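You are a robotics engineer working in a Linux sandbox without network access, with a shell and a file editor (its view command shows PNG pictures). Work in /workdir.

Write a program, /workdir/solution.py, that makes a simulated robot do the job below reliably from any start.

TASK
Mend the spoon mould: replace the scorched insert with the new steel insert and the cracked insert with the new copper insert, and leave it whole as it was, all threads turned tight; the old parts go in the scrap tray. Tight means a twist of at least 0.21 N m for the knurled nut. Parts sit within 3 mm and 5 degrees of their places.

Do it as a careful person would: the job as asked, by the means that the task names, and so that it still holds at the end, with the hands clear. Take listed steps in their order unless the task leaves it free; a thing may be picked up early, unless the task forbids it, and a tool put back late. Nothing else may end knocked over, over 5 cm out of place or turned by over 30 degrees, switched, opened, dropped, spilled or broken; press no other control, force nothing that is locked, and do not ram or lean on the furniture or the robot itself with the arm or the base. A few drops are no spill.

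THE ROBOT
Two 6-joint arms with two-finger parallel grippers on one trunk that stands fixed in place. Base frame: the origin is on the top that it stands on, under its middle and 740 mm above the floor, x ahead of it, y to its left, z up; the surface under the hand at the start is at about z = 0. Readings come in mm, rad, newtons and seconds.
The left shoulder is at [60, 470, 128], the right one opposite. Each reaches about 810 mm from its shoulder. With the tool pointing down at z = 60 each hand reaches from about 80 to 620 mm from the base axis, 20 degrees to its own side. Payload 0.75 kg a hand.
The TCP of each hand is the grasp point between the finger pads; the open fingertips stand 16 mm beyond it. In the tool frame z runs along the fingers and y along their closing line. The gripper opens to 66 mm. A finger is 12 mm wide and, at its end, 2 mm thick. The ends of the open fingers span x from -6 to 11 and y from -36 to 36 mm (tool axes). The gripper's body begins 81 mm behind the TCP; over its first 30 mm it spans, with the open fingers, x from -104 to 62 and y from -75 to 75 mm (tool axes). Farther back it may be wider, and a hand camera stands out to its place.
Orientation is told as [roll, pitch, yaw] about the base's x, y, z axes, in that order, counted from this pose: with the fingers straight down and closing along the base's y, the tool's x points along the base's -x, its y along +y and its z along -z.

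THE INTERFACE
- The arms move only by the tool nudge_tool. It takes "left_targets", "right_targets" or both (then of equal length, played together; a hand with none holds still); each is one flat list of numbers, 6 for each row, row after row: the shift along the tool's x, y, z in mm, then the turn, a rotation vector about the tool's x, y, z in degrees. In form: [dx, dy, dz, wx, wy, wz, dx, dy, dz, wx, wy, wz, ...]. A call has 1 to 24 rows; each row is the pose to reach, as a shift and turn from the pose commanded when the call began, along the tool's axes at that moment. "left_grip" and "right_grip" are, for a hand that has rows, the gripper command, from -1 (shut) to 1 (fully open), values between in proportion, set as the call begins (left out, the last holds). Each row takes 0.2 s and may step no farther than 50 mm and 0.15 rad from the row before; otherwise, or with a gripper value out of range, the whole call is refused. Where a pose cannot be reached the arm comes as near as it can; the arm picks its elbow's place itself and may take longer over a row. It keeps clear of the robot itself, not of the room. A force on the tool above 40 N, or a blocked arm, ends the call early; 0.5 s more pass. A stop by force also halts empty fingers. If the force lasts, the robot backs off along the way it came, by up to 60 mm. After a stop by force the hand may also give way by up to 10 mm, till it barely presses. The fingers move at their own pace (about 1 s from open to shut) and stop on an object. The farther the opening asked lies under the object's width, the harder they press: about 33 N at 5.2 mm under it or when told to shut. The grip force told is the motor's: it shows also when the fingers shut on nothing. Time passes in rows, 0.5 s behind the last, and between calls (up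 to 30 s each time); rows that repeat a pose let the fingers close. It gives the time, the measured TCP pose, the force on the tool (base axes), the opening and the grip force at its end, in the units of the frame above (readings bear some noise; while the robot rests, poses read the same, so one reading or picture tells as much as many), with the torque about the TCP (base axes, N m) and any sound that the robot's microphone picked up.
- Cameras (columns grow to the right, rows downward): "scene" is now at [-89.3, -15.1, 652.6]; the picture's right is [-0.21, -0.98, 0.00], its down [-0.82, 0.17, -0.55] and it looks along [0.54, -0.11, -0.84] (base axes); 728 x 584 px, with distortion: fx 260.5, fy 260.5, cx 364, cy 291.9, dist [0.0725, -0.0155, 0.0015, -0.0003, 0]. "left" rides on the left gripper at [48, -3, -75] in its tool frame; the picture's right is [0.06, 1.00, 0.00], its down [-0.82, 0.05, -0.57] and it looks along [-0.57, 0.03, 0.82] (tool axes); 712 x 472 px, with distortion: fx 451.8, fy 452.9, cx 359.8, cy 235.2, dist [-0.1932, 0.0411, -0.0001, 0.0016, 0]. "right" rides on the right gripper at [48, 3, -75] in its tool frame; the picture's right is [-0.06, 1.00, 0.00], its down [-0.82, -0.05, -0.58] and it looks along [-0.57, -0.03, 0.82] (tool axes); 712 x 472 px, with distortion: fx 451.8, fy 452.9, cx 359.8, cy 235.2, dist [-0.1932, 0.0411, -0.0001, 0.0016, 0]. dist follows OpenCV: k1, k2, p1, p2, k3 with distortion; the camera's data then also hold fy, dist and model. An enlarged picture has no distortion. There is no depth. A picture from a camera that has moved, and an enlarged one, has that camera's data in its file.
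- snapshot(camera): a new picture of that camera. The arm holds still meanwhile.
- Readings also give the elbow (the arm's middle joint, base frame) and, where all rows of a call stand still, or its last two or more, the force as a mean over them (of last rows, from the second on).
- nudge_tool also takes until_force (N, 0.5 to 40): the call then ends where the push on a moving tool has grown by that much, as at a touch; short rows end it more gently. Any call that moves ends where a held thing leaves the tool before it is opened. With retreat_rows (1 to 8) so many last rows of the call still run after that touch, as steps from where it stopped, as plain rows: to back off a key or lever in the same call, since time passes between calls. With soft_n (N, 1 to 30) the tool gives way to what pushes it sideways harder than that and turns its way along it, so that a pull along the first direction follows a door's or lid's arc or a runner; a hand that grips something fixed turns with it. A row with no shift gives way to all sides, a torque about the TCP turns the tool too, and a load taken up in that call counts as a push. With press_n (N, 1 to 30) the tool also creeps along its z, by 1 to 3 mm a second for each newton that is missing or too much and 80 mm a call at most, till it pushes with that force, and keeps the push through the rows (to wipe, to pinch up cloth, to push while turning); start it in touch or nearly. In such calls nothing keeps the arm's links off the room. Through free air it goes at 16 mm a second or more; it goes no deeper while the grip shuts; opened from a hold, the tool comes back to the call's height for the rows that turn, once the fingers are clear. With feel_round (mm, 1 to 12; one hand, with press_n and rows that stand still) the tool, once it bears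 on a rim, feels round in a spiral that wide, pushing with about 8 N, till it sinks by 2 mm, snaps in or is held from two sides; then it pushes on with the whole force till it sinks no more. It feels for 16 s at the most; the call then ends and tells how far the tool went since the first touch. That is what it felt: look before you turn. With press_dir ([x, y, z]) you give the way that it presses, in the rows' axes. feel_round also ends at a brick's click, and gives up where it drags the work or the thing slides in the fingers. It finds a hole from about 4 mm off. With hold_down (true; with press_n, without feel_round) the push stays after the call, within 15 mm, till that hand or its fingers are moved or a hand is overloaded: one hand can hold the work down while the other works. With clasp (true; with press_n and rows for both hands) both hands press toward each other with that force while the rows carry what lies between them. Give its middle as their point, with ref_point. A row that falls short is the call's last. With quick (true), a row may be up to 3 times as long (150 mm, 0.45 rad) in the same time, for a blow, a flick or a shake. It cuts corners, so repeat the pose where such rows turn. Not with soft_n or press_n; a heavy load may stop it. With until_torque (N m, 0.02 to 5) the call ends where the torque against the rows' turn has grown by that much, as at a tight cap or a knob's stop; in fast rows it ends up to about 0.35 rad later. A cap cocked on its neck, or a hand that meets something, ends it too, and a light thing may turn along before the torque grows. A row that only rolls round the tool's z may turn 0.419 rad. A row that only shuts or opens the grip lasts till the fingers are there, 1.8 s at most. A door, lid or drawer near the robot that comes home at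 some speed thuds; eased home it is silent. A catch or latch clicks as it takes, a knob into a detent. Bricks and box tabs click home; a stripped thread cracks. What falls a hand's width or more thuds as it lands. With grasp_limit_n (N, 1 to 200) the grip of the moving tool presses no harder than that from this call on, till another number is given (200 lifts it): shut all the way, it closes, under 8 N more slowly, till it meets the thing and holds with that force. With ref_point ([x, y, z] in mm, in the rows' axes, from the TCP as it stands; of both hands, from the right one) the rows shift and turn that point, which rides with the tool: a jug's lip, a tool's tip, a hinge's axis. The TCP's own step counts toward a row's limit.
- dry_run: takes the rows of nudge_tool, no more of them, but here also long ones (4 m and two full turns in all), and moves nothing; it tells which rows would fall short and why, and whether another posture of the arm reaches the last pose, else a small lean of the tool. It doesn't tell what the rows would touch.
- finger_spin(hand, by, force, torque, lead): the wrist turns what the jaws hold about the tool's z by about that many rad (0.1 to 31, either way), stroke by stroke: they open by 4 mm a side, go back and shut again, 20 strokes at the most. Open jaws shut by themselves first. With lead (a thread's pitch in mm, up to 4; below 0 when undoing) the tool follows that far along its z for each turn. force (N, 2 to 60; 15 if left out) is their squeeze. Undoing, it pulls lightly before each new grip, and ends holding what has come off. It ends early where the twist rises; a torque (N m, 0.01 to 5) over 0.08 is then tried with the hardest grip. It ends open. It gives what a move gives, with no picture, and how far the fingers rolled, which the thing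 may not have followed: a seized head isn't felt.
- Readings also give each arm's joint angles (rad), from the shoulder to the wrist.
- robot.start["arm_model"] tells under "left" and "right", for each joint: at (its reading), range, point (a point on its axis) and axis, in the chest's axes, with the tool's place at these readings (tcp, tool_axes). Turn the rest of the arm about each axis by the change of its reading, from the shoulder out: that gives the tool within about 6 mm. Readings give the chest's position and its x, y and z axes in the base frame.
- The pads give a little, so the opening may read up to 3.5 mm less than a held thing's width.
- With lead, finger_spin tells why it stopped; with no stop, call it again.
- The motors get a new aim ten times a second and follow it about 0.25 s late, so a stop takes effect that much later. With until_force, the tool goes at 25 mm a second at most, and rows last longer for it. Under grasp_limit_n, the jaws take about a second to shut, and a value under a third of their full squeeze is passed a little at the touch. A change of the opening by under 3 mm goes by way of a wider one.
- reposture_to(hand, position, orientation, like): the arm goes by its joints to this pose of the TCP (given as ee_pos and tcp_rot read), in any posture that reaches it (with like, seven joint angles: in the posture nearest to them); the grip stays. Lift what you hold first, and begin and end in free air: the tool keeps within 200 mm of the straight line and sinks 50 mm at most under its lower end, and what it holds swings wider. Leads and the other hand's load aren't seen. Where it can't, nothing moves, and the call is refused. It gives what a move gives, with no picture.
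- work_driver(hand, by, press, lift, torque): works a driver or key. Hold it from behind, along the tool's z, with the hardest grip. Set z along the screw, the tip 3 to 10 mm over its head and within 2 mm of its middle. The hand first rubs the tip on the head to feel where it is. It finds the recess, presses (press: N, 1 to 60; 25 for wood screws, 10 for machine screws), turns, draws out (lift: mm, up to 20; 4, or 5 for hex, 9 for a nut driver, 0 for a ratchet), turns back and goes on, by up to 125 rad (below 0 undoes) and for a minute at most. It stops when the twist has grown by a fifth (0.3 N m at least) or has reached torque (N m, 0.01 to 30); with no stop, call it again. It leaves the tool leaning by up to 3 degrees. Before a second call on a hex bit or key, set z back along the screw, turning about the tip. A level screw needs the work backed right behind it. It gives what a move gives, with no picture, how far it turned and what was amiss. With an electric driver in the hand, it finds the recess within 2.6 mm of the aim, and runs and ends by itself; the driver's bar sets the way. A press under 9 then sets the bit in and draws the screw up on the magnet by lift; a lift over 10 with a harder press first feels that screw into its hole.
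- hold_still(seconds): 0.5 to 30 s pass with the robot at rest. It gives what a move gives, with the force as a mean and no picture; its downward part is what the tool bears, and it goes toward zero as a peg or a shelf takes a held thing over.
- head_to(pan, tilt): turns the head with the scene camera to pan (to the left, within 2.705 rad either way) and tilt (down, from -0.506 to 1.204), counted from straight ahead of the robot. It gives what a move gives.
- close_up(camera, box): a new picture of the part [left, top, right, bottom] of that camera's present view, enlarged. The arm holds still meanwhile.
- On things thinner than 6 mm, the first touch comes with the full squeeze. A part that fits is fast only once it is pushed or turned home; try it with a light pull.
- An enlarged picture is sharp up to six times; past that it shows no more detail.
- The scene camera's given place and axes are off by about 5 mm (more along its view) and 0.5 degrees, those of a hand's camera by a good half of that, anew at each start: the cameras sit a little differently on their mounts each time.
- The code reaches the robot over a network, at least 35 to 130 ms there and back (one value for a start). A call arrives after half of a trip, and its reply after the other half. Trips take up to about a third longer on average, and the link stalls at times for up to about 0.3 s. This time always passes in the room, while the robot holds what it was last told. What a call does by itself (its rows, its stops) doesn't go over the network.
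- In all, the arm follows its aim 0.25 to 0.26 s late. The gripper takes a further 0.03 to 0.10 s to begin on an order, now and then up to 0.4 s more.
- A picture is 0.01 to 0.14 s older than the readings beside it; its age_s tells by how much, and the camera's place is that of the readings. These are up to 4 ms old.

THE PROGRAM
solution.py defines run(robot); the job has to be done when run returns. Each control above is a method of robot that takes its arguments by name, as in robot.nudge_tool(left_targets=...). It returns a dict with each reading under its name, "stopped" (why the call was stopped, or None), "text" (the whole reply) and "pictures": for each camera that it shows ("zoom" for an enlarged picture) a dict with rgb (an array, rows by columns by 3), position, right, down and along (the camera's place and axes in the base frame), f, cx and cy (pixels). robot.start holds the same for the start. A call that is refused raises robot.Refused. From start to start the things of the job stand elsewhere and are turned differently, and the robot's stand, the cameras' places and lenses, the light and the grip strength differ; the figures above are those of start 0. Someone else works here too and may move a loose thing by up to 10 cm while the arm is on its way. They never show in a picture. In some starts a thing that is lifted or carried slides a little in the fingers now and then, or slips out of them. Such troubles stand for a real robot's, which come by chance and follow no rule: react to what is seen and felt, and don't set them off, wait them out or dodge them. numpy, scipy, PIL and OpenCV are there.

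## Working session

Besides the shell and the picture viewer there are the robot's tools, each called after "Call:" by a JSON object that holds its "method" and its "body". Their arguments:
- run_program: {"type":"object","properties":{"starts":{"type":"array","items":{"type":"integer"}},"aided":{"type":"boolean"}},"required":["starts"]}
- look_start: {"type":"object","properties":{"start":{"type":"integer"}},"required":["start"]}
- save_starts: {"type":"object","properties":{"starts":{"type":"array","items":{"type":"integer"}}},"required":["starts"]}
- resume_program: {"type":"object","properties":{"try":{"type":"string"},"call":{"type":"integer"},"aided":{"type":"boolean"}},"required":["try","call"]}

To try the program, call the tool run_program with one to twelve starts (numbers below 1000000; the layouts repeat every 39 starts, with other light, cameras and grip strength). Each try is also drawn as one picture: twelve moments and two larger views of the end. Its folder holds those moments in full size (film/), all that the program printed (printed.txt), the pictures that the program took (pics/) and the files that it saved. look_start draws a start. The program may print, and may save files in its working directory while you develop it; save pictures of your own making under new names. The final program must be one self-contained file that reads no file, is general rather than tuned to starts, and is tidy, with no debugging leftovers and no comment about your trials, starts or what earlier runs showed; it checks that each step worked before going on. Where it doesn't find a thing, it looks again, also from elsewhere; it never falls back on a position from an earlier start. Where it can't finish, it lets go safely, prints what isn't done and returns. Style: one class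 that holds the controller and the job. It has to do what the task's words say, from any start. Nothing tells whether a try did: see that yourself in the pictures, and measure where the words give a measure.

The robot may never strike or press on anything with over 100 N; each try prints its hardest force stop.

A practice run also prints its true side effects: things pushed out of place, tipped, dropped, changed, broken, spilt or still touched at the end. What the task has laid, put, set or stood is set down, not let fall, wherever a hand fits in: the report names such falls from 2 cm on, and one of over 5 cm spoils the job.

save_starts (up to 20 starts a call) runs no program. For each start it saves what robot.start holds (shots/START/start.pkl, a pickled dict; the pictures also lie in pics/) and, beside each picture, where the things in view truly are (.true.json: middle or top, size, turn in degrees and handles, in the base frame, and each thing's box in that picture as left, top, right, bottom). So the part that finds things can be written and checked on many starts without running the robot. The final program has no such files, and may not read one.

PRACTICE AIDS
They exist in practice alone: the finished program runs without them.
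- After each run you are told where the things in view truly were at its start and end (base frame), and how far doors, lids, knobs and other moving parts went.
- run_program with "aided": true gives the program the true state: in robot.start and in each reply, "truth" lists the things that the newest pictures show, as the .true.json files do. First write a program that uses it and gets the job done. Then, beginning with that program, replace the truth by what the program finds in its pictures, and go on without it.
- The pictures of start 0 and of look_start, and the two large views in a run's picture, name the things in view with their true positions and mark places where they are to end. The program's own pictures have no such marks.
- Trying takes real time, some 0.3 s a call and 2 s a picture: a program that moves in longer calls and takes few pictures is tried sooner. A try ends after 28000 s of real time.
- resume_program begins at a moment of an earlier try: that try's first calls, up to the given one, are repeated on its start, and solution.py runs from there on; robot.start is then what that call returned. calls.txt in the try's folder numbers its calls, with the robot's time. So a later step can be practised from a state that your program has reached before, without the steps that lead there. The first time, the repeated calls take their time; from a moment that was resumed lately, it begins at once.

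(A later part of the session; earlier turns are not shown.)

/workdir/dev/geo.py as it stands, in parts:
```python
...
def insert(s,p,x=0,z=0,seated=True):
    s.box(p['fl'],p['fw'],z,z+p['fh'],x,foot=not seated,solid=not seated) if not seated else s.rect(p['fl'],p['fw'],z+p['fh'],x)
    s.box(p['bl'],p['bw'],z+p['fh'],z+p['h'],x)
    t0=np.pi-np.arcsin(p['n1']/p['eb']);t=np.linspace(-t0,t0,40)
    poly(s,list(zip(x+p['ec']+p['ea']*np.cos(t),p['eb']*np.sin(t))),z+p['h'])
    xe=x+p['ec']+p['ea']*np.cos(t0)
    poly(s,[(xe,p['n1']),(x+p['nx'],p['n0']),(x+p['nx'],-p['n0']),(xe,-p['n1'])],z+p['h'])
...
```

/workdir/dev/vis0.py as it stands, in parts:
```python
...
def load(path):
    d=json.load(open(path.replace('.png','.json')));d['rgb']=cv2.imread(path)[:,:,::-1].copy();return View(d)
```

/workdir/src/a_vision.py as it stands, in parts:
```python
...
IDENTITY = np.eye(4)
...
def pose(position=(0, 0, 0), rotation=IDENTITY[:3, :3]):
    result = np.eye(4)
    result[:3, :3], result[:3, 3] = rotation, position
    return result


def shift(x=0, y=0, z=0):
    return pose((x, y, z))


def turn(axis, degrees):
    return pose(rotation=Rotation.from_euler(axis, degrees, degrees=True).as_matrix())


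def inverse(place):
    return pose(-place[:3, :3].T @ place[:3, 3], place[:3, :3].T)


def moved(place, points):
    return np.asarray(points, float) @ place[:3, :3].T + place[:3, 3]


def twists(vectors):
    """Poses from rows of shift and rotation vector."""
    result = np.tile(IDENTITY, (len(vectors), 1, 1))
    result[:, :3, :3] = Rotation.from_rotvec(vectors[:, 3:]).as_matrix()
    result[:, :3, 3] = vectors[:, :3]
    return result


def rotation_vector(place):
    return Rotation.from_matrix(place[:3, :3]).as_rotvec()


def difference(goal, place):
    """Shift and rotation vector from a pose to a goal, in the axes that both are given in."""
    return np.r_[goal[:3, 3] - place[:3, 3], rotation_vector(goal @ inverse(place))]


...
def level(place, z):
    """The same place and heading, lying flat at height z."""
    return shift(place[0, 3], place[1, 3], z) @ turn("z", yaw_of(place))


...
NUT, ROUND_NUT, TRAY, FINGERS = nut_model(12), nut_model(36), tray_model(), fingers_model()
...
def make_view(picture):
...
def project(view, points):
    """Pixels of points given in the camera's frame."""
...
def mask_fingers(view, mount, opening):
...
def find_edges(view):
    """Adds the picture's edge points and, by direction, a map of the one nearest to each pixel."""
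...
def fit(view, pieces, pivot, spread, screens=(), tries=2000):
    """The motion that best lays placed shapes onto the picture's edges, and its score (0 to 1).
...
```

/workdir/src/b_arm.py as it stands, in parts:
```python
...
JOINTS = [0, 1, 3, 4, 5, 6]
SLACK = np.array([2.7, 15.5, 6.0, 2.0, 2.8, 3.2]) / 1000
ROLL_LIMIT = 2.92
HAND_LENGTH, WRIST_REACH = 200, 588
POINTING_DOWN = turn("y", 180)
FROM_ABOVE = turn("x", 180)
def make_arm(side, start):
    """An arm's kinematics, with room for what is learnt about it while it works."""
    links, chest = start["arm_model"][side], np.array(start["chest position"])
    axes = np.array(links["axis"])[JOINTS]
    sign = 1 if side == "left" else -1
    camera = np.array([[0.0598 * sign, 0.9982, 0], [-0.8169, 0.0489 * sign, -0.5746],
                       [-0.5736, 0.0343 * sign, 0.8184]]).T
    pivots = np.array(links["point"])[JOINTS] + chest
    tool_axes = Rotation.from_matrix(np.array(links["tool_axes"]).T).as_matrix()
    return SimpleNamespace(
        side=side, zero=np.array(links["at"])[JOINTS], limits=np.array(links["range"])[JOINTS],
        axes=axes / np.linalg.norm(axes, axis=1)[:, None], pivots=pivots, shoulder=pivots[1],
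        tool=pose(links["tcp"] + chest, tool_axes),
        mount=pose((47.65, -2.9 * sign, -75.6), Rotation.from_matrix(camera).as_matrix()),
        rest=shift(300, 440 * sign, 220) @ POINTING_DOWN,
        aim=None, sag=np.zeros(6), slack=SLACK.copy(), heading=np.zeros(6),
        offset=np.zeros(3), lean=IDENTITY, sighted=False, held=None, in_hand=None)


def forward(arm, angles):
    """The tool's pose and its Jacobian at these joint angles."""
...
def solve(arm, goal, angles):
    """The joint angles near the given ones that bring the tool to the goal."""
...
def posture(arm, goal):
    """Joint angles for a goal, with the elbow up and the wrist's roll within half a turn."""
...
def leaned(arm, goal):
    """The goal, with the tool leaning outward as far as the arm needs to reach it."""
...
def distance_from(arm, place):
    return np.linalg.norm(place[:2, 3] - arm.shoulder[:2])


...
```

View /workdir/dev/m.png

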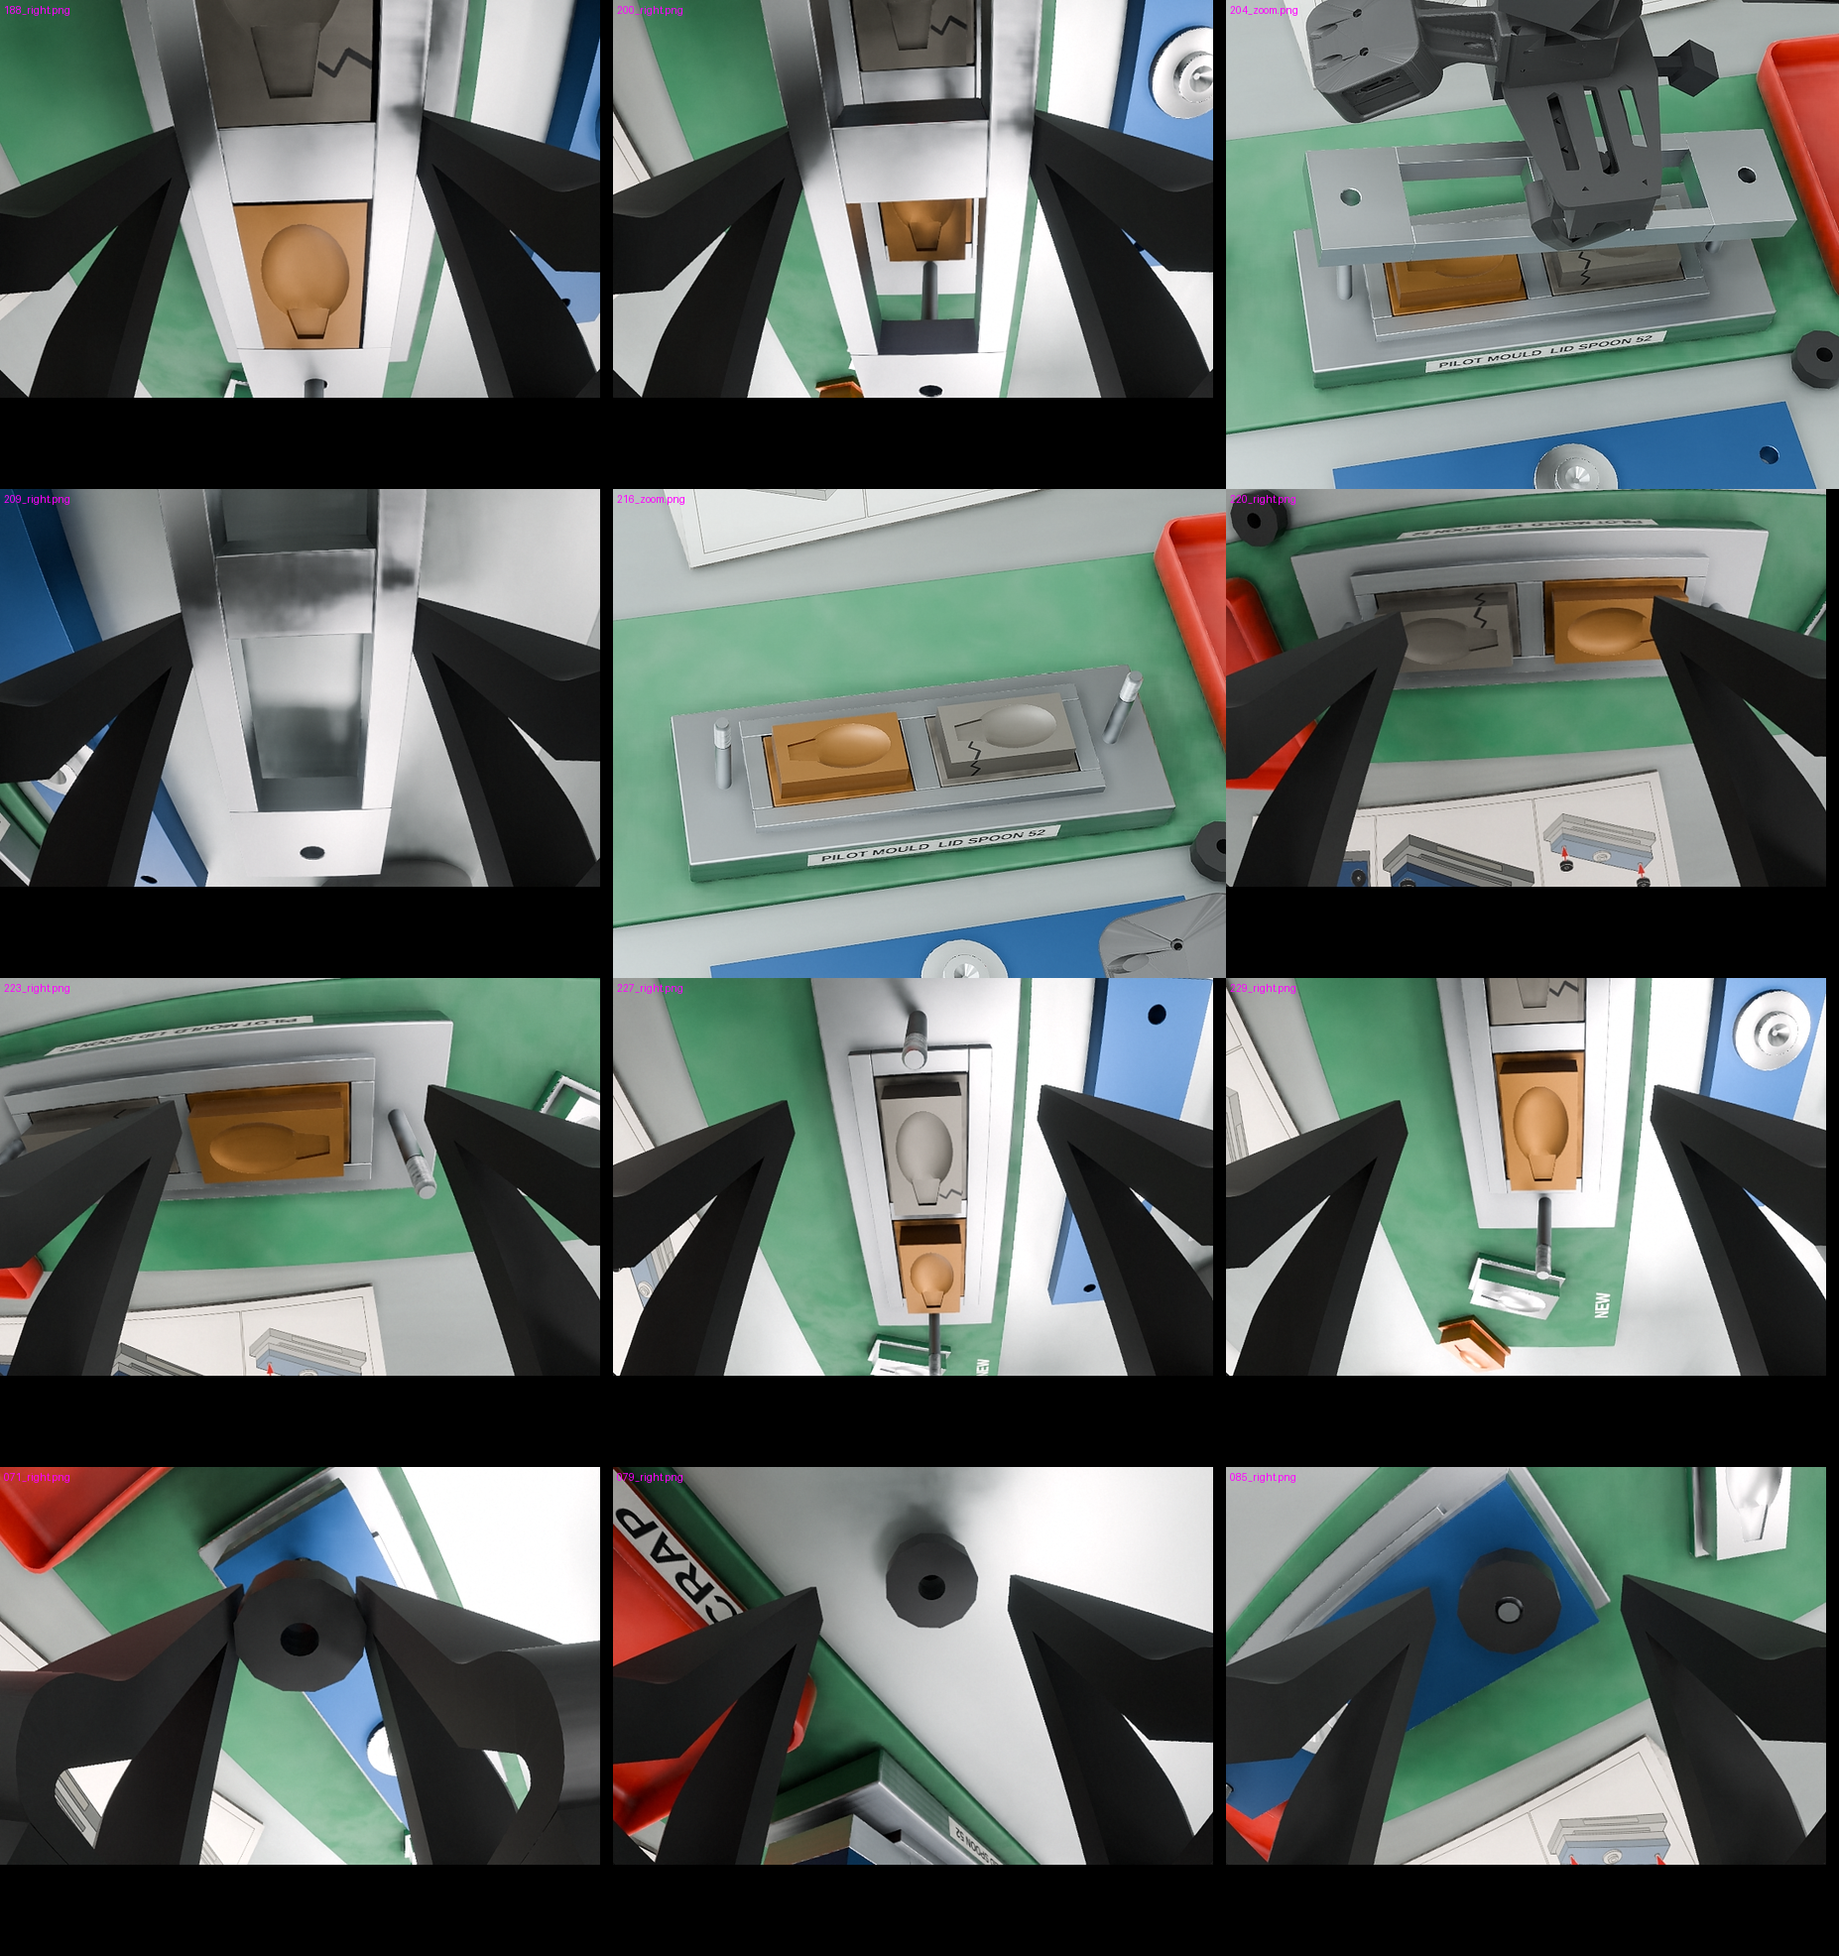

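```bash
cd /workdir && cat dev/id1.py; cat dev/id3.py; cat dev/id5.py; python3 - <<'E'
import pickle
st,log=pickle.load(open('runs/009_start6/log.pkl','rb'))
seen=set()
for n,k,r,p in log:
    if r.get('stopped') and r['stopped'] not in seen: seen.add(r['stopped']);print(r['stopped'])
print(log[1][2]['text']); print(log[1][2].keys())
print(st.keys())
print([t for t in log[-1][2]['truth']][:3])
E
cat runs/010_start6/calls.txt | head -5
```

```text
from kin import *
np.set_printoptions(suppress=True,linewidth=220,precision=3)
for run in ('010_start6','010_start2'):
  st,log=pickle.load(open(f'../runs/{run}/log.pkl','rb'));h='right';K=Kin(st,h)
  for mode in ('cmd','meas'):
    C=pose(st[h+'_ee_pos'],rpy2R(st[h+'_tcp_rot']));Tm=C.copy();E=[];TT=[];Q=[]
    for n,k,r,p in log:
        if n!='nudge_tool':continue
        row=np.array(k[h+'_targets'][-6:]);A=C[:3,:3] if mode=='cmd' else Tm[:3,:3]
        C=pose(C[:3,3]+A@row[:3],Rot.from_rotvec(A@np.radians(row[3:])).as_matrix()@C[:3,:3])
        q=np.array(r[h+'_joint angles'])[IDX];F,J=K.fk(q);Tm=pose(r[h+'_ee_pos'],rpy2R(r[h+'_tcp_rot']))
        qm=K.ik(Tm,q);qc=K.ik(C,q)
        tau=J.T@np.r_[np.array(r[h+'_wrist_force'])/1000,r[h+'_ft_torque']]*np.r_[1,1,1,1,1,1]
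        E.append(qc-qm);TT.append(tau);Q.append(qm)
    E=np.array(E);TT=np.array(TT);Q=np.array(Q)
    for j in range(6):
        c=np.polyfit(E[:92,j],TT[:92,j],1);print(run,mode,j,c,np.std(TT[:92,j]-np.polyval(c,E[:92,j])).round(3),np.std(TT[92:,j]-np.polyval(c,E[92:,j])).round(3),'e range',E[:92,j].min().round(4),E[:92,j].max().round(4))
    if mode=='cmd' and run=='010_start2':
        for i in range(len(E)): print(i,(1000*(Q[i]-Q[i-1])).round(1),(1000*E[i]).round(1),TT[i].round(2))
from kin import *
from scipy.optimize import least_squares
np.set_printoptions(suppress=True,linewidth=220,precision=2)
for run in ('010_start6','010_start2'):
    st,log=pickle.load(open(f'../runs/{run}/log.pkl','rb'));h='right';K=Kin(st,h)
    C=pose(st[h+'_ee_pos'],rpy2R(st[h+'_tcp_rot']));QC=[];QM=[];QR=[];JJ=[];PM=[]
    for n,k,r,p in log:
        if n=='hold_still': print(r[h+'_joint angles'],r[h+'_ee_pos'],r[h+'_tcp_rot']);continue
        if n!='nudge_tool':continue
        row=np.array(k[h+'_targets'][-6:]);C=C@twist(np.r_[row[:3],np.radians(row[3:])])
        q=np.array(r[h+'_joint angles'])[IDX];F,J=K.fk(q);Tm=pose(r[h+'_ee_pos'],rpy2R(r[h+'_tcp_rot']))
        QC.append(K.ik(C,q));QM.append(K.ik(Tm,q));QR.append(q);JJ.append(J);PM.append(np.r_[F[:3,3]-Tm[:3,3],1000*Rot.from_matrix(F[:3,:3]@Tm[:3,:3].T).as_rotvec()])
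    QC,QM,QR,JJ,PM=[np.array(a)[1:92] for a in (QC,QM,QR,JJ,PM)]
    print('qm-qraw sd',1000*(QM-QR).std(0),'fk-read sd',PM.std(0))
    def model(p):
        b,d=p[:6]/1000,p[6:]/1000;q=QM[0].copy();o=[]
        for c in QC: q=np.clip(q,c-b-d,c-b+d);o.append(q)
        return np.array(o)
    for nm,Q in (('pose',QM),('raw',QR)):
        f=lambda p:(np.einsum('nij,nj->ni',JJ,model(p)-Q)*[1,1,1,150,150,150]).ravel()
        s=least_squares(f,np.r_[(QC-Q).mean(0)*1000,3,15,5,2,3,3],diff_step=1e-2)
        R=np.einsum('nij,nj->ni',JJ,model(s.x)-Q)*[1,1,1,1000,1000,1000]
        print(nm,s.x,'res',R.std(0),'joint res',1000*(model(s.x)-Q).std(0))
    print(np.c_[1000*np.diff(QC,axis=0),1000*np.diff(QR,axis=0)][60:80].round(0))
from kin import *
np.set_printoptions(suppress=True,linewidth=220,precision=1)
st0,_=pickle.load(open('../runs/010_start6/log.pkl','rb'));h='right';K=Kin(st0,h);C=None
for run in ('008_start6','009_start6'):
    st,log=pickle.load(open(f'../runs/{run}/log.pkl','rb'))
    for i,(n,k,r,p) in enumerate(log):
        if n!='nudge_tool':continue
        q=np.array(r[h+'_joint angles'])[IDX];Tm=pose(r[h+'_ee_pos'],rpy2R(r[h+'_tcp_rot']));qm=K.ik(Tm,q)
        if r['stopped']: C=Tm.copy();print(r['stopped']);qp=qm;continue
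        if C is None: continue
        row=np.array(k[h+'_targets'][-6:]);C=C@twist(np.r_[row[:3],np.radians(row[3:])])
        if abs(row[5])<40 and (run[2]=='9' or i>len(log)-45): print(run,i,'dq',(1000*(qm-qp)).round(0),'e',(1000*(K.ik(C,q)-qm)).round(0),r[h+'_ee_pos'],r[h+'_width'],r[h+'_wrist_force'])
        qp=qm
stopped in row 7 (right hand): the force on the tool changed by as much as was asked; the commanded pose now lies on the row's line, as far along as the tool got
stopped in row 5 (right hand): the arm was blocked (hand on something outside); the commanded pose is now the measured one
stopped in row 5 (right hand): the force on the tool changed by as much as was asked; the commanded pose now lies on the row's line, as far along as the tool got
clock: 200.8
left_ee_pos: [397.1, 469.9, 295.8]
left_tcp_rot: [-0.002, 0.009, -0.002]
left_wrist_force: [0.1, 0.3, 0.2]
left_ft_torque: [-0.04, 0.03, -0.02]
left_width: 66.0
left_grasp_force: 0.0
left_joint angles: [0.0, -0.045, 0.0, 1.396, 0.002, 1.799, -0.002]
left_elbow: [106.0, 470.1, 429.9]
right_ee_pos: [143.4, -150.2, 132.9]
right_tcp_rot: [0.045, -0.051, 1.534]
right_wrist_force: [4.5, 12.9, -5.9]
right_ft_torque: [-0.03, 0.1, 0.03]
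right_width: 55.8
right_grasp_force: 33.0
right_joint angles: [1.281, -0.066, 0.0, 1.974, 0.061, 1.197, -0.276]
right_elbow: [71.2, -432.0, 431.0]
right joints allow a turn about the tool's z of: [3.316, -2.793]
chest position: [0.2, 0.1, 128.1]
chest axes: [[1.0, 0.0, 0.0], [0.0, 1.0, 0.0], [0.0, 0.0, 1.0]]
head pan, tilt: [-0.138, 1.035]
dict_keys(['stopped', 'text', 'clock', 'left_ee_pos', 'left_tcp_rot', 'left_wrist_force', 'left_ft_torque', 'left_width', 'left_grasp_force', 'left_joint angles', 'left_elbow', 'right_ee_pos', 'right_tcp_rot', 'right_wrist_force', 'right_ft_torque', 'right_width', 'right_grasp_force', 'right_joint angles', 'right_elbow', "right joints allow a turn about the tool's z of", 'chest position', 'chest axes', 'head pan, tilt', 'truth'])
dict_keys(['stopped', 'text', 'clock', 'left_ee_pos', 'left_tcp_rot', 'left_wrist_force', 'left_ft_torque', 'left_width', 'left_grasp_force', 'left_joint angles', 'left_elbow', 'right_ee_pos', 'right_tcp_rot', 'right_wrist_force', 'right_ft_torque', 'right_width', 'right_grasp_force', 'right_joint angles', 'right_elbow', "right joints allow a turn about the tool's z of", 'chest position', 'chest axes', 'head pan, tilt', 'truth', 'pictures', 'arm_model'])
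[{'name': 'mould bolster', 'centre': [265.0, -150.0, 45.0], 'size': [250.0, 90.0, 79.0], 'yaw': -90.0, 'tilt': 0, 'foot_top_z': [6.0, 85.0]}, {'name': 'steel insert', 'centre': [294.0, 52.0, 17.0], 'size': [72.0, 42.0, 23.0], 'yaw': 159.0, 'tilt': 0, 'foot_top_z': [6.0, 29.0]}, {'name': 'copper insert', 'centre': [343.0, 147.0, 17.0], 'size': [72.0, 42.0, 23.0], 'yaw': 114.0, 'tilt': 0, 'foot_top_z': [6.0, 29.0]}]
1 2.2 s nudge_tool
2 4.2 s nudge_tool
3 4.2 s snapshot
4 5.4 s nudge_tool
5 5.4 s snapshot
```

```bash
mkdir -p /workdir/src && cd /workdir && python3 - <<'E'
import re
s=open('src/b_arm.py').read()
s=s.replace("""SLACK = np.array([2.7, 15.5, 6.0, 2.0, 2.8, 3.2]) / 1000
""","""SLACK = np.array([2.7, 15.5, 6.0, 2.0, 2.8, 3.2]) / 1000
STILL = np.array([0.4, 0.5, 0.6, 1.0, 1.0, 1.0]) / 1000
""")
s=s.replace("aim=None, sag=np.zeros(6)","aim=None, angles=None, sag=np.zeros(6)")
open('src/b_arm.py','w').write(s)
E
cat > src/d_control.py <<'E'


class MouldMender:
    """The controller of both arms and the job that they do."""

    def __init__(self, robot):
        self.robot, self.readings = robot, robot.start
        self.left, self.right = self.arms = [make_arm(side, robot.start) for side in ("left", "right")]
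        for arm in self.arms:
            arm.aim, arm.angles = self.reading(arm), self.joint_angles(arm)
        self.head, self.head_fix = None, IDENTITY

    # ------------------------------------------------------------ where the hands are

    def reading(self, arm):
        rotation = Rotation.from_euler("xyz", self.readings[arm.side + "_tcp_rot"]).as_matrix()
        return pose(self.readings[arm.side + "_ee_pos"], rotation) @ POINTING_DOWN

    def joint_angles(self, arm):
        told = np.array(self.readings[arm.side + "_joint angles"])[JOINTS]
        return solve(arm, self.reading(arm), told)

    def opening(self, arm):
        return self.readings[arm.side + "_width"]

    def hand(self, arm):
        """The tool's pose: its reading, corrected by what the cameras have shown."""
        reading = self.reading(arm)
        return pose(reading[:3, 3] + arm.offset, (arm.lean @ reading)[:3, :3])

    def correct(self, arm, hand):
        reading = self.reading(arm)
        arm.offset = hand[:3, 3] - reading[:3, 3]
        arm.lean = pose(rotation=(hand @ inverse(reading))[:3, :3])

    # ------------------------------------------------------------ moving

    def send(self, arm, aims, opening=None, **options):
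        """Commands the tool through these poses. Returns why it was stopped, if it was."""
        rows = [inverse(arm.aim) @ aim for aim in aims]
        options[arm.side + "_targets"] = [
            float(value) for row in rows for value in (*row[:3, 3], *np.degrees(rotation_vector(row)))]
        if opening is not None:
            options[arm.side + "_grip"] = float(opening / 33 - 1)
        self.readings = self.robot.nudge_tool(**options)
        arm.aim = aims[-1]
        if self.readings["stopped"]:
            arm.aim, arm.angles = self.reading(arm), self.joint_angles(arm)
        return self.readings["stopped"]

    def drive(self, arm, path, free, opening=None):
        """Takes the arm through joint angles, each command leading by the joint's sag and slack.

        Both are learnt from where the arm comes to rest, but only in free air.
        """
        aims = []
        for angles in path:
            moving = np.abs(angles - arm.angles) > STILL
            arm.heading = np.where(moving, np.sign(angles - arm.angles), arm.heading)
            arm.angles = np.where(moving, angles, arm.angles)
            aims.append(forward(arm, arm.angles + arm.sag + arm.slack * arm.heading)[0])
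        for first in range(0, len(aims), 24):
            stopped = self.send(arm, aims[first:first + 24], opening)
            if stopped:
                raise RuntimeError(f"the {arm.side} arm was {stopped}")
        if free:
            reached = self.joint_angles(arm)
            short = arm.angles - reached
            if np.abs(short).max() > 0.06:
                raise RuntimeError(f"the {arm.side} arm did not get where it was sent")
            slack = np.clip(arm.slack + 0.35 * short * arm.heading, 0.5 * SLACK, 2 * SLACK)
            arm.sag = arm.sag + short - (slack - arm.slack) * arm.heading
            arm.slack, arm.angles = slack, reached

    def glide(self, arm, goals, pace=30, free=True, opening=None):
        """Moves the hand along straight lines through the goals, by at most pace in a row."""
        path = [arm.angles]
        for goal in goals:
            goal = leaned(arm, as_read(arm, goal))
            first, last = path[-1], posture(arm, goal)
            start, way = forward(arm, first)[0][:3, 3], last - first
            line = goal[:3, 3] - start
            turning = np.linalg.norm(forward(arm, first)[1][3:] @ way)
            count = int(np.ceil(max(np.linalg.norm(line) / pace, turning / 0.1, 0.1)))
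            shares = np.arange(1, count + 1) / count
            if count > 2:
                shares = np.r_[0.3 / count, shares[:-1], 1 - 0.4 / count, 1 - 0.1 / count, 1]
            for share in shares:
                between = first + share * way
                place = pose(start + share * line, forward(arm, between)[0][:3, :3])
                path.append(solve(arm, leaned(arm, place), between))
        self.drive(arm, path[1:], free, opening)

    def settle(self, arm, goal, tolerance=0.4):
        """Brings the hand to a goal in free air, to within the tolerance if it can."""
        for _ in range(6):
            self.glide(arm, [goal], pace=15)
            miss = difference(leaned(arm, as_read(arm, goal)), self.reading(arm))
            if np.linalg.norm(miss * [1, 1, 0.5, 80, 80, 100]) < tolerance:
                break

    def travel(self, arm, goal, opening=None):
        """Takes the hand up, over everything on the table and down to a goal."""
        here = self.hand(arm)
        ends = [shift(z=max(0, TRAVEL_HEIGHT - end[2, 3])) @ end for end in (here, goal)]
        route = [here, ends[0], off_mast(ends[0]), off_mast(ends[1]), ends[1], goal]
        goals = [after for before, after in zip(route, route[1:])
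                 if after is goal or np.abs(after - before).max() > 1e-6]
        self.glide(arm, goals, opening=opening)

    # ------------------------------------------------------------ taking pictures

    def calibrate(self, arm, picture):
        """Finds how the hand camera sits on its mount from where it sees the open fingers."""
        view = find_edges(make_view(picture))
        view.pose = arm.mount
        motion, score = fit(view, [(FINGERS, IDENTITY)], arm.mount, (2, 2, 2, 0.3, 0.3, 0.3))
        if score > 0.7:
            arm.mount = inverse(motion) @ arm.mount
        return score > 0.7

    def glance(self, arm):
        view = make_view(self.robot.snapshot(camera=arm.side)["pictures"][arm.side])
        view.pose = self.hand(arm) @ arm.mount
        mask_fingers(view, arm.mount, self.opening(arm))
        return find_edges(view)

    def scan(self, centre, reach):
        """An enlarged picture, from the head, of what lies within reach of a point."""
        centre = moved(inverse(self.head_fix @ self.head.pose), centre)
        middle = project(self.head, centre)
        half = np.array([1, 0.8]) * reach * self.head.focal / centre[2]
        middle = np.clip(middle, half, [self.head.width, self.head.height] - half)
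        box = [int(round(value)) for value in (*(middle - half), *(middle + half))]
        view = make_view(self.robot.close_up(camera="scene", box=box)["pictures"]["zoom"])
        view.pose = self.head_fix @ view.pose
        return find_edges(view)
E
cat >> src/b_arm.py <<'E'


def as_read(arm, hand):
    """What the arm reads when its tool truly has this pose."""
    return pose(hand[:3, 3] - arm.offset, (inverse(arm.lean) @ hand)[:3, :3])


def off_mast(hand):
    """The nearest pose at which the gripper can turn without meeting the head's mast."""
    distance = np.linalg.norm(hand[:2, 3])
    return shift(*(hand[:2, 3] * max(0, 200 / distance - 1))) @ hand


TRAVEL_HEIGHT = 132
E
cat > dev/collect.py <<'E'

import pickle, time
np.set_printoptions(suppress=True, precision=2, linewidth=200)
class Spy:
    def __init__(s, robot): s.robot=robot; s.start=robot.start; s.Refused=robot.Refused; s.n=0; s.log=[]
    def __getattr__(s, name):
        f=getattr(s.robot,name)
        def g(**k):
            r=f(**k); s.n+=1
            s.log.append((name,k,{a:b for a,b in r.items() if a not in('pictures','text')}))
            return r
        return g
def run(robot):
    spy=Spy(robot); m=MouldMender(spy); rec=[]; t0=time.time()
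    try:
        for arm in m.arms:
            print(arm.side, m.calibrate(arm, robot.start['pictures'][arm.side]))
            m.travel(arm, arm.rest)
        m.readings=spy.head_to(pan=-0.1, tilt=1.0)
        r=spy.snapshot(camera='scene'); m.head=make_view(r['pictures']['scene'])
        truth={t['name']:t for t in r['truth']}
        def P(n):
            t=truth[n]; return shift(*t['centre'][:2], t['centre'][2]-t['size'][2]/2)@turn('z',t['yaw'])
        def note(tag,v,**k): rec.append(dict(tag=tag,n=spy.n,pose=v.pose,**k))
        note('overview',m.scan((240,-70,0),480))
        note('tileL',m.scan((270,130,0),300)); note('tileR',m.scan((240,-260,0),300))
        M=level(P('mould bolster'),6)
        note('mould',m.scan(moved(M,(0,0,45)),175))
        for n in('steel insert','copper insert'):
            if n in truth: note(n,m.scan(P(n)[:3,3],160))
        def look(arm,tag):
            v=m.glance(arm); note(tag,v,side=arm.side,mount=arm.mount,hand=m.hand(arm),opening=m.opening(arm))
        def settle(arm,goal):
            out=[]
            for i in range(5):
                m.glide(arm,[goal],pace=15)
                miss=difference(leaned(arm,as_read(arm,goal)),m.reading(arm)); out.append(round(float(np.linalg.norm(miss*[1,1,.5,80,80,100])),2))
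                if out[-1]<0.3: break
            print(' settle',out,'sag',arm.sag*1000,'slack',arm.slack*1000)
        for s in(-1,1):
            stud=M@shift(102*s,0,61); arm=min(m.arms,key=lambda a:distance_from(a,stud))
            g=stud@turn('z',90-90*s)@shift(20,0,79)@FROM_ABOVE
            m.travel(arm,g); print('nut',s,arm.side,difference(leaned(arm,g),m.hand(arm))*[1,1,1,57,57,57],arm.angles)
            look(arm,f'nut{s}')
            settle(arm,g@shift(-20,0,20)); look(arm,f'nutnear{s}')
            settle(arm,g@shift(-19,-1,20)); settle(arm,g@shift(-20.5,0.5,20)@turn('z',.5))
            m.travel(arm,arm.rest)
        for n in('steel insert','copper insert'):
            if n not in truth: continue
            p=P(n); arm=min(m.arms,key=lambda a:distance_from(a,p))
            gs=[p@turn('z',a)@shift(17,0,90)@FROM_ABOVE for a in(0,180)]
            g=min(gs,key=lambda g:abs(posture(arm,leaned(arm,g))[5]))
            m.travel(arm,g,opening=48); print(n,arm.side,difference(leaned(arm,g),m.hand(arm))*[1,1,1,57,57,57],arm.angles)
            look(arm,'hand '+n); m.travel(arm,arm.rest)
    finally:
        print('real',time.time()-t0,'clock',m.readings['clock'])
        pickle.dump(dict(rec=rec,log=spy.log,truth=truth,start={a:b for a,b in robot.start.items() if a!='pictures'}),open('log.pkl','wb'))
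E
cat src/a_vision.py src/b_arm.py src/d_control.py dev/collect.py > solution.py && python3 -c "import solution"
```

```text
(no output)
```

Call:
{"method": "run_program", "body": {"starts": [0], "aided": true}}

```text
start 0: the program ran to its end; ended at 75 s after 57 calls; force stops 0; side effects: none; picture: runs/011_start0/film.png
truly, at the start (base frame, mm): mould bolster middle [307.0, -136.0, 45.0], turned -80.0 degrees; steel insert middle [464.0, 137.0, 11.0], turned 76.0 degrees; copper insert middle [172.0, 106.0, 15.0], turned -114.0 degrees; retainer frame middle [307.0, -136.0, 43.0], turned -80.0 degrees; sprue plate middle [307.0, -136.0, 63.0], turned -80.0 degrees; knurled nut middle [290.0, -35.0, 75.0], turned -80.0 degrees; knurled nut middle [324.0, -237.0, 75.0], turned -80.0 degrees; mould scrap top [301.0, -399.0, 10.0], turned -89.0 degrees; scrap tray middle [301.0, -399.0, 21.0], turned -89.0 degrees; red spoon case middle [367.0, 350.0, 10.0], turned 178.0 degrees; yellow spoon case middle [488.0, 310.0, 10.0], turned -174.0 degrees; green spoon case middle [627.0, 410.0, 10.0], turned 172.0 degrees; blue t-shirt middle [331.0, -700.0, 22.0], its own corners (two of the hem, then the upper outer ends) [[491.0, -810.0, 40.0], [221.0, -801.0, 34.0], [174.0, -678.0, 20.0], [469.0, -654.0, 36.0]], the middle of its top edge [297.0, -576.0, 44.0], 23% lying open; laundry basket middle [335.0, -700.0, 25.0], turned -90.0 degrees; mould leaflet middle [509.0, -171.0, 133.0], turned -90.0 degrees; service board middle [298.0, -164.0, 3.0], turned -89.0 degrees
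truly, at the end (base frame, mm): mould bolster middle [307.0, -136.0, 45.0], turned -80.0 degrees; steel insert middle [464.0, 137.0, 11.0], turned 76.0 degrees; copper insert middle [172.0, 106.0, 15.0], turned -114.0 degrees; retainer frame middle [307.0, -136.0, 43.0], turned -80.0 degrees; sprue plate middle [307.0, -136.0, 63.0], turned -80.0 degrees; knurled nut middle [290.0, -35.0, 75.0], turned -80.0 degrees; knurled nut middle [324.0, -237.0, 75.0], turned -80.0 degrees; mould scrap top [301.0, -399.0, 10.0], turned -89.0 degrees; scrap tray middle [301.0, -399.0, 21.0], turned -89.0 degrees; red spoon case middle [367.0, 350.0, 10.0], turned 178.0 degrees; yellow spoon case middle [488.0, 310.0, 10.0], turned -174.0 degrees; blue t-shirt middle [331.0, -700.0, 22.0], its own corners (two of the hem, then the upper outer ends) [[491.0, -810.0, 40.0], [221.0, -801.0, 34.0], [174.0, -678.0, 20.0], [469.0, -654.0, 36.0]], the middle of its top edge [297.0, -576.0, 44.0], 23% lying open; laundry basket middle [335.0, -700.0, 25.0], turned -90.0 degrees; service board middle [298.0, -164.0, 3.0], turned -89.0 degrees; mould leaflet middle [509.0, -171.0, 133.0], turned -90.0 degrees; green spoon case middle [627.0, 410.0, 10.0], turned 172.0 degrees
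left True
right True
nut -1 right [ 0.51  0.65  9.3   1.57  0.28 -0.19] [ 1.12  0.57  1.05 -0.02  1.55  2.51]
 settle [6.4, 0.74, 2.4, 1.49, 1.31] sag [ -2.53 -20.03  -2.54  12.01  -4.84  -4.77] slack [ 2.92 18.53  4.13  1.96  1.4   3.29]
 settle [0.76, 1.49, 0.72, 1.05, 0.39] sag [ -3.23 -19.23  -1.23  13.03   1.04  -4.1 ] slack [ 2.36 18.96  3.45  1.    1.7   2.34]
 settle [0.92, 1.35, 0.68, 1.19, 0.74] sag [ -2.9  -19.66  -0.05  11.27  -3.81  -4.01] slack [ 1.89 19.53  4.09  1.    1.4   1.6 ]
nut 1 right [-0.31  0.45  0.9   0.39  0.07  0.19] [ 0.68 -0.01  1.87 -0.01  1.29 -1.07]
 settle [1.28, 1.15, 1.97, 0.41, 1.42] sag [ -3.39  -5.96  -1.97   9.72  -1.65 -10.83] slack [2.27 9.47 4.47 1.15 1.59 3.15]
 settle [0.97, 0.53, 0.99, 0.79, 0.86] sag [-0.78 -5.89 -1.12  7.67 -5.05 -4.29] slack [2.12 8.85 4.   1.24 3.33 1.6 ]
 settle [1.94, 0.67, 0.7, 0.91, 0.59] sag [-0.43 -6.1  -4.38  9.22  3.15 -1.89] slack [2.78 8.96 3.68 1.   1.56 1.6 ]
steel insert left [-1.49 -1.8   5.4  -0.84 -0.08 -0.07] [ 0.66  0.62  1.13 -0.01  1.4  -1.15]
copper insert left [-2.39 -1.17  2.4  -0.47  0.9   0.59] [ 1.24  0.13  1.88 -0.02  1.14 -0.75]
real 86.74280381202698 clock 75.0
```

```bash
cd /workdir && cat > dev/jl.py <<'E'
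import sys,pickle
sys.path.insert(0,'/workdir')
exec(open('/workdir/src/a_vision.py').read()+open('/workdir/src/b_arm.py').read())
np.set_printoptions(suppress=True,precision=1,linewidth=220,formatter={'float':lambda x:f'{x:7.1f}'})
def rd(r,s): return pose(r[s+'_ee_pos'],Rotation.from_euler('xyz',r[s+'_tcp_rot']).as_matrix())@POINTING_DOWN
def joints(run,side):
    d=pickle.load(open(f'/workdir/runs/{run}/log.pkl','rb'));st=d['start'];arm=make_arm(side,st);C=rd(st,side);out=[]
    for i,(n,k,r) in enumerate(d['log']):
        if n!='nudge_tool' or side+'_targets' not in k: continue
        row=np.array(k[side+'_targets'][-6:]);C=C@twists(np.r_[row[:3],np.radians(row[3:])][None])[0]
        q=np.array(r[side+'_joint angles'])[JOINTS]
        if r['stopped']: C=rd(r,side)
        out.append((i+1,len(k[side+'_targets'])//6,solve(arm,C,q),solve(arm,rd(r,side),q),q,r))
    return out
if __name__=='__main__':
    o=joints(sys.argv[1],sys.argv[2])
    for a,b in zip(o,o[1:]):
        print(f'{b[0]:3d} {b[1]:2d} dC',1000*(b[2]-a[2]),'dM',1000*(b[3]-a[3]),'e',1000*(b[2]-b[3]),'raw',1000*(b[4]-b[3]))
E
python3 dev/jl.py 011_start0 right
```

```text
 11 19 dC [  987.2   967.8  -952.3    -3.7     8.9  2383.5] dM [  994.1   958.0  -939.8   -17.6     7.1  2387.7] e [   -2.1    -0.3    -8.2    14.0    -0.5     1.2] raw [   -1.3    -0.9     0.4    -0.0     0.9    -0.9]
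 13  2 dC [  -33.8   -91.3   174.8    18.6  -112.4   -33.4] dM [  -29.5   -48.9   157.4    20.2  -104.4   -20.4] e [   -6.3   -42.7     9.2    12.4    -8.5   -11.8] raw [    0.2     0.0    -0.0    -1.2     0.4     0.5]
 14  1 dC [   -1.6   -26.9     5.4    -5.6    -5.1    -8.0] dM [    0.6   -25.7     6.5    -8.3    -4.7    -6.5] e [   -8.5   -43.9     8.1    15.1    -8.9   -13.3] raw [   -0.4    -1.3    -1.5     1.1     2.0    -0.1]
 15  1 dC [   -2.2    -1.2   -16.1     6.7    -0.0    -1.5] dM [   -4.3    -4.6    -4.4     7.0    -4.6    -7.2] e [   -6.3   -40.4    -3.6    14.8    -4.3    -7.6] raw [    0.9    -1.7    -0.1     0.1    -0.3     0.2]
 16  1 dC [    6.0    36.2    16.1    -4.3     7.7    13.4] dM [    0.3    -0.6    10.6    -0.7     2.1     6.4] e [   -0.7    -3.7     1.9    11.2     1.2    -0.6] raw [    0.6    -1.1    -0.7    -0.2    -1.4     0.8]
 17  1 dC [    1.9     4.0   -14.9    -1.6     2.1     0.0] dM [    0.8     1.8    -6.4    -0.4     6.7     0.9] e [    0.4    -1.5    -6.7    10.1    -3.4    -1.5] raw [   -0.2    -0.9     0.7     0.2    -1.2    -0.1]
 19  1 dC [    3.9     2.9    -2.1    -1.2    -7.0     1.3] dM [    2.6     1.6    -2.7     0.4    -1.1     2.5] e [    1.7    -0.3    -6.0     8.5    -9.3    -2.7] raw [   -0.8     0.5     0.4    -0.2    -0.0     0.4]
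 20  1 dC [    1.3     1.2     8.5    -1.6    -3.1    -7.0] dM [    1.7     1.8     2.4    -1.7   -11.8    -3.1] e [    1.3    -0.8    -0.0     8.6    -0.6    -6.6] raw [    0.6     0.7    -1.1    -0.5    -0.2     0.5]
 21  1 dC [    0.0   -38.1    -8.4    -0.0    11.5     6.3] dM [    2.3     1.2    -3.3    -4.0    10.5     1.8] e [   -0.9   -40.1    -5.1    12.5     0.5    -2.0] raw [    0.3    -0.5     1.2     0.5     0.3     0.7]
 22  1 dC [   -7.5    -1.7     7.5     6.3    -4.5     0.0] dM [   -1.2    -3.4    -0.0     1.3    -3.1    -0.4] e [   -7.3   -38.4     2.5    17.5    -0.9    -1.6] raw [   -0.5    -0.1     1.2     0.2    -0.5     1.1]
 23  1 dC [   -1.4    39.3     1.5     2.8     4.2    -0.0] dM [   -3.1     1.2     1.8     6.2     0.6     0.1] e [   -5.6    -0.3     2.2    14.0     2.7    -1.8] raw [   -0.4    -0.2     0.5     1.0    -1.1     1.0]
 24  1 dC [   -2.6     0.0     1.4    -5.4     0.0     4.8] dM [   -4.8     2.1    -0.8    -1.8     1.1     0.4] e [   -3.4    -2.4     4.4    10.4     1.7     2.6] raw [   -1.6    -2.3     1.3     0.8    -2.2     0.5]
 25  1 dC [    5.4   -39.0     2.2    -1.6    -0.0     4.4] dM [    1.6     0.7     0.5    -4.3     4.3     7.1] e [    0.4   -42.1     6.2    13.1    -2.7    -0.1] raw [    0.8    -1.1     0.8     0.1    -1.5     0.4]
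 26  1 dC [    0.6    -3.3     1.8     4.7    -8.0    -8.6] dM [    0.3    -5.5     2.3     1.9    -4.2    -5.0] e [    0.7   -40.0     5.6    15.9    -6.5    -3.7] raw [    0.5    -0.6    -1.5     0.2    -0.3     1.4]
 27  1 dC [   -0.0    39.4    -0.0     0.0    -1.0     6.5] dM [    1.4     0.5    -0.2     3.6    -0.1     0.9] e [   -0.6    -1.0     5.8    12.3    -7.4     1.9] raw [   -0.8     0.9    -1.4    -0.4    -0.2     0.5]
 28  1 dC [   -3.9     1.7    -0.0    -4.8     0.0     1.3] dM [    0.2     0.8     1.8    -2.8    -2.2     5.6] e [   -4.8    -0.1     4.0    10.3    -5.2    -2.4] raw [   -1.1     0.1    -1.1    -0.6     2.0    -0.1]
 29 20 dC [ -960.7  -914.7   764.5    -0.0   107.2 -2371.9] dM [ -963.6  -904.2   774.9     8.1   101.5 -2373.8] e [   -1.9   -10.6    -6.4     2.2     0.5    -0.4] raw [   -1.5     0.3    -1.0     0.3    -0.5     0.7]
 30 22 dC [  554.6   418.6  -120.8    -9.2  -254.0 -1191.0] dM [  553.8   402.3  -121.0   -15.8  -249.2 -1183.9] e [   -1.2     5.6    -6.2     8.7    -4.3    -7.5] raw [   -0.3    -1.0    -0.0     0.1    -0.3     0.6]
 32  2 dC [   47.8    48.6    17.2     9.5   -59.6    50.9] dM [   45.8    48.9     5.1     5.3   -59.1    46.5] e [    0.8     5.3     5.9    12.9    -4.8    -3.1] raw [   -0.1     1.1    -0.1    -0.2     0.8    -1.8]
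 33  1 dC [    2.0     0.0     2.5     1.1    -0.0    -9.3] dM [    1.5     0.7     8.0     4.0    -6.3    -4.9] e [    1.3     4.6     0.4    10.0     1.5    -7.4] raw [    0.4     0.4    -1.1     0.7     2.1    -0.9]
 34  1 dC [    0.5   -17.4   -13.0    -4.9     8.6     5.9] dM [    0.1     0.9    -2.9     0.2    10.0     0.0] e [    1.7   -13.7    -9.7     4.8     0.1    -1.6] raw [    0.3    -0.5    -0.3     0.5    -1.0    -1.0]
 35  1 dC [    0.4    -1.9    -2.6    -3.2    -7.0     1.2] dM [    2.7    -0.7    -5.2    -6.8    -0.7     6.0] e [   -0.5   -14.9    -7.1     8.4    -6.2    -6.3] raw [   -1.4     0.1    -0.0     1.3    -0.2    -0.9]
 36  1 dC [   -5.4    -1.3    10.1     5.6    -3.5    -8.0] dM [   -0.3    -0.7     0.6     3.2    -6.4    -0.4] e [   -5.7   -15.4     2.5    10.9    -3.2   -14.0] raw [   -1.1     0.9    -0.6    -0.9     1.2     0.4]
 38  1 dC [   -5.9    19.5     0.7     0.0     6.4    -8.3] dM [   -5.8     0.7     0.2     3.2     2.0   -15.8] e [   -5.7     3.4     3.0     7.7     1.1    -6.5] raw [   -0.3     0.2    -0.8     0.9     0.2    -0.7]
 39  1 dC [   -0.0    -0.0     0.0    -4.7     1.2    10.7] dM [   -0.5     0.7    -0.2    -4.5     2.0     6.1] e [   -5.3     2.7     3.2     7.5     0.2    -1.9] raw [    0.2    -0.5    -0.7     0.5     0.1     0.2]
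 40  1 dC [    0.0   -19.2     0.7     3.8     0.0     1.4] dM [   -1.9    -1.1     1.4     2.9     0.4     5.2] e [   -3.4   -15.4     2.5     8.4    -0.2    -5.6] raw [    0.0     0.6    -2.0    -0.4     1.7     0.0]
 41  1 dC [    5.2    -0.0    -9.6    -3.1    -4.4    -6.9] dM [    1.6     0.7    -1.2    -1.8     1.6     1.2] e [    0.2   -16.1    -5.9     7.1    -6.1   -13.7] raw [    0.4    -0.1    -0.8    -0.6     0.1     0.8]
 42  1 dC [    0.6    -0.0    -0.0     0.0    -2.9    -4.9] dM [   -0.5    -1.4    -0.8     0.7    -0.6   -12.7] e [    1.3   -14.7    -5.1     6.4    -8.4    -5.9] raw [    0.9     1.3    -0.0    -1.3     0.8     1.6]
 43  1 dC [    7.0    -0.6    11.3     0.0    -2.6    25.6] dM [    4.6    -0.8     3.5    -0.3   -10.7    16.7] e [    3.8   -14.6     2.6     6.7    -0.3     3.0] raw [    1.4     2.1    -2.5    -1.0     2.5    -0.1]
 44  1 dC [    2.4    -0.0     0.0    -0.0    10.9     5.7] dM [    2.9     0.9    -1.5    -0.4    11.4    12.0] e [    3.3   -15.5     4.2     7.1    -0.8    -3.3] raw [    0.5    -0.8    -1.0    -0.7     0.1     0.9]
 45  1 dC [   -6.1    -0.7     1.3    -0.0    -6.1    -9.5] dM [   -1.0    -0.6     0.7    -0.0    -0.2   -10.0] e [   -1.7   -15.6     4.7     7.1    -6.7    -2.7] raw [    1.5    -0.2    -1.7    -0.7     0.2     1.9]
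 46  1 dC [    5.8     0.0    -0.0     0.0    -3.1     6.9] dM [    1.3     0.1     4.8     0.8   -11.3     1.1] e [    2.7   -15.8    -0.1     6.3     1.5     3.1] raw [    0.2    -0.4    -0.5    -1.5    -0.5     2.9]
 47  1 dC [   -5.4    -0.0   -10.3    -0.0    10.9     2.7] dM [    0.5    -0.7    -2.3    -1.9     7.7     6.1] e [   -3.2   -15.1    -8.1     8.2     4.7    -0.3] raw [   -0.3     0.3    -0.2     0.5    -0.2    -0.2]
 48 23 dC [ -602.0  -421.4   108.5     4.2   312.2  1132.2] dM [ -600.9  -423.0   107.9     9.8   315.7  1131.1] e [   -4.3   -13.4    -7.4     2.6     1.3     0.8] raw [    0.6     1.4    -2.1    -0.3     0.2     1.7]
```

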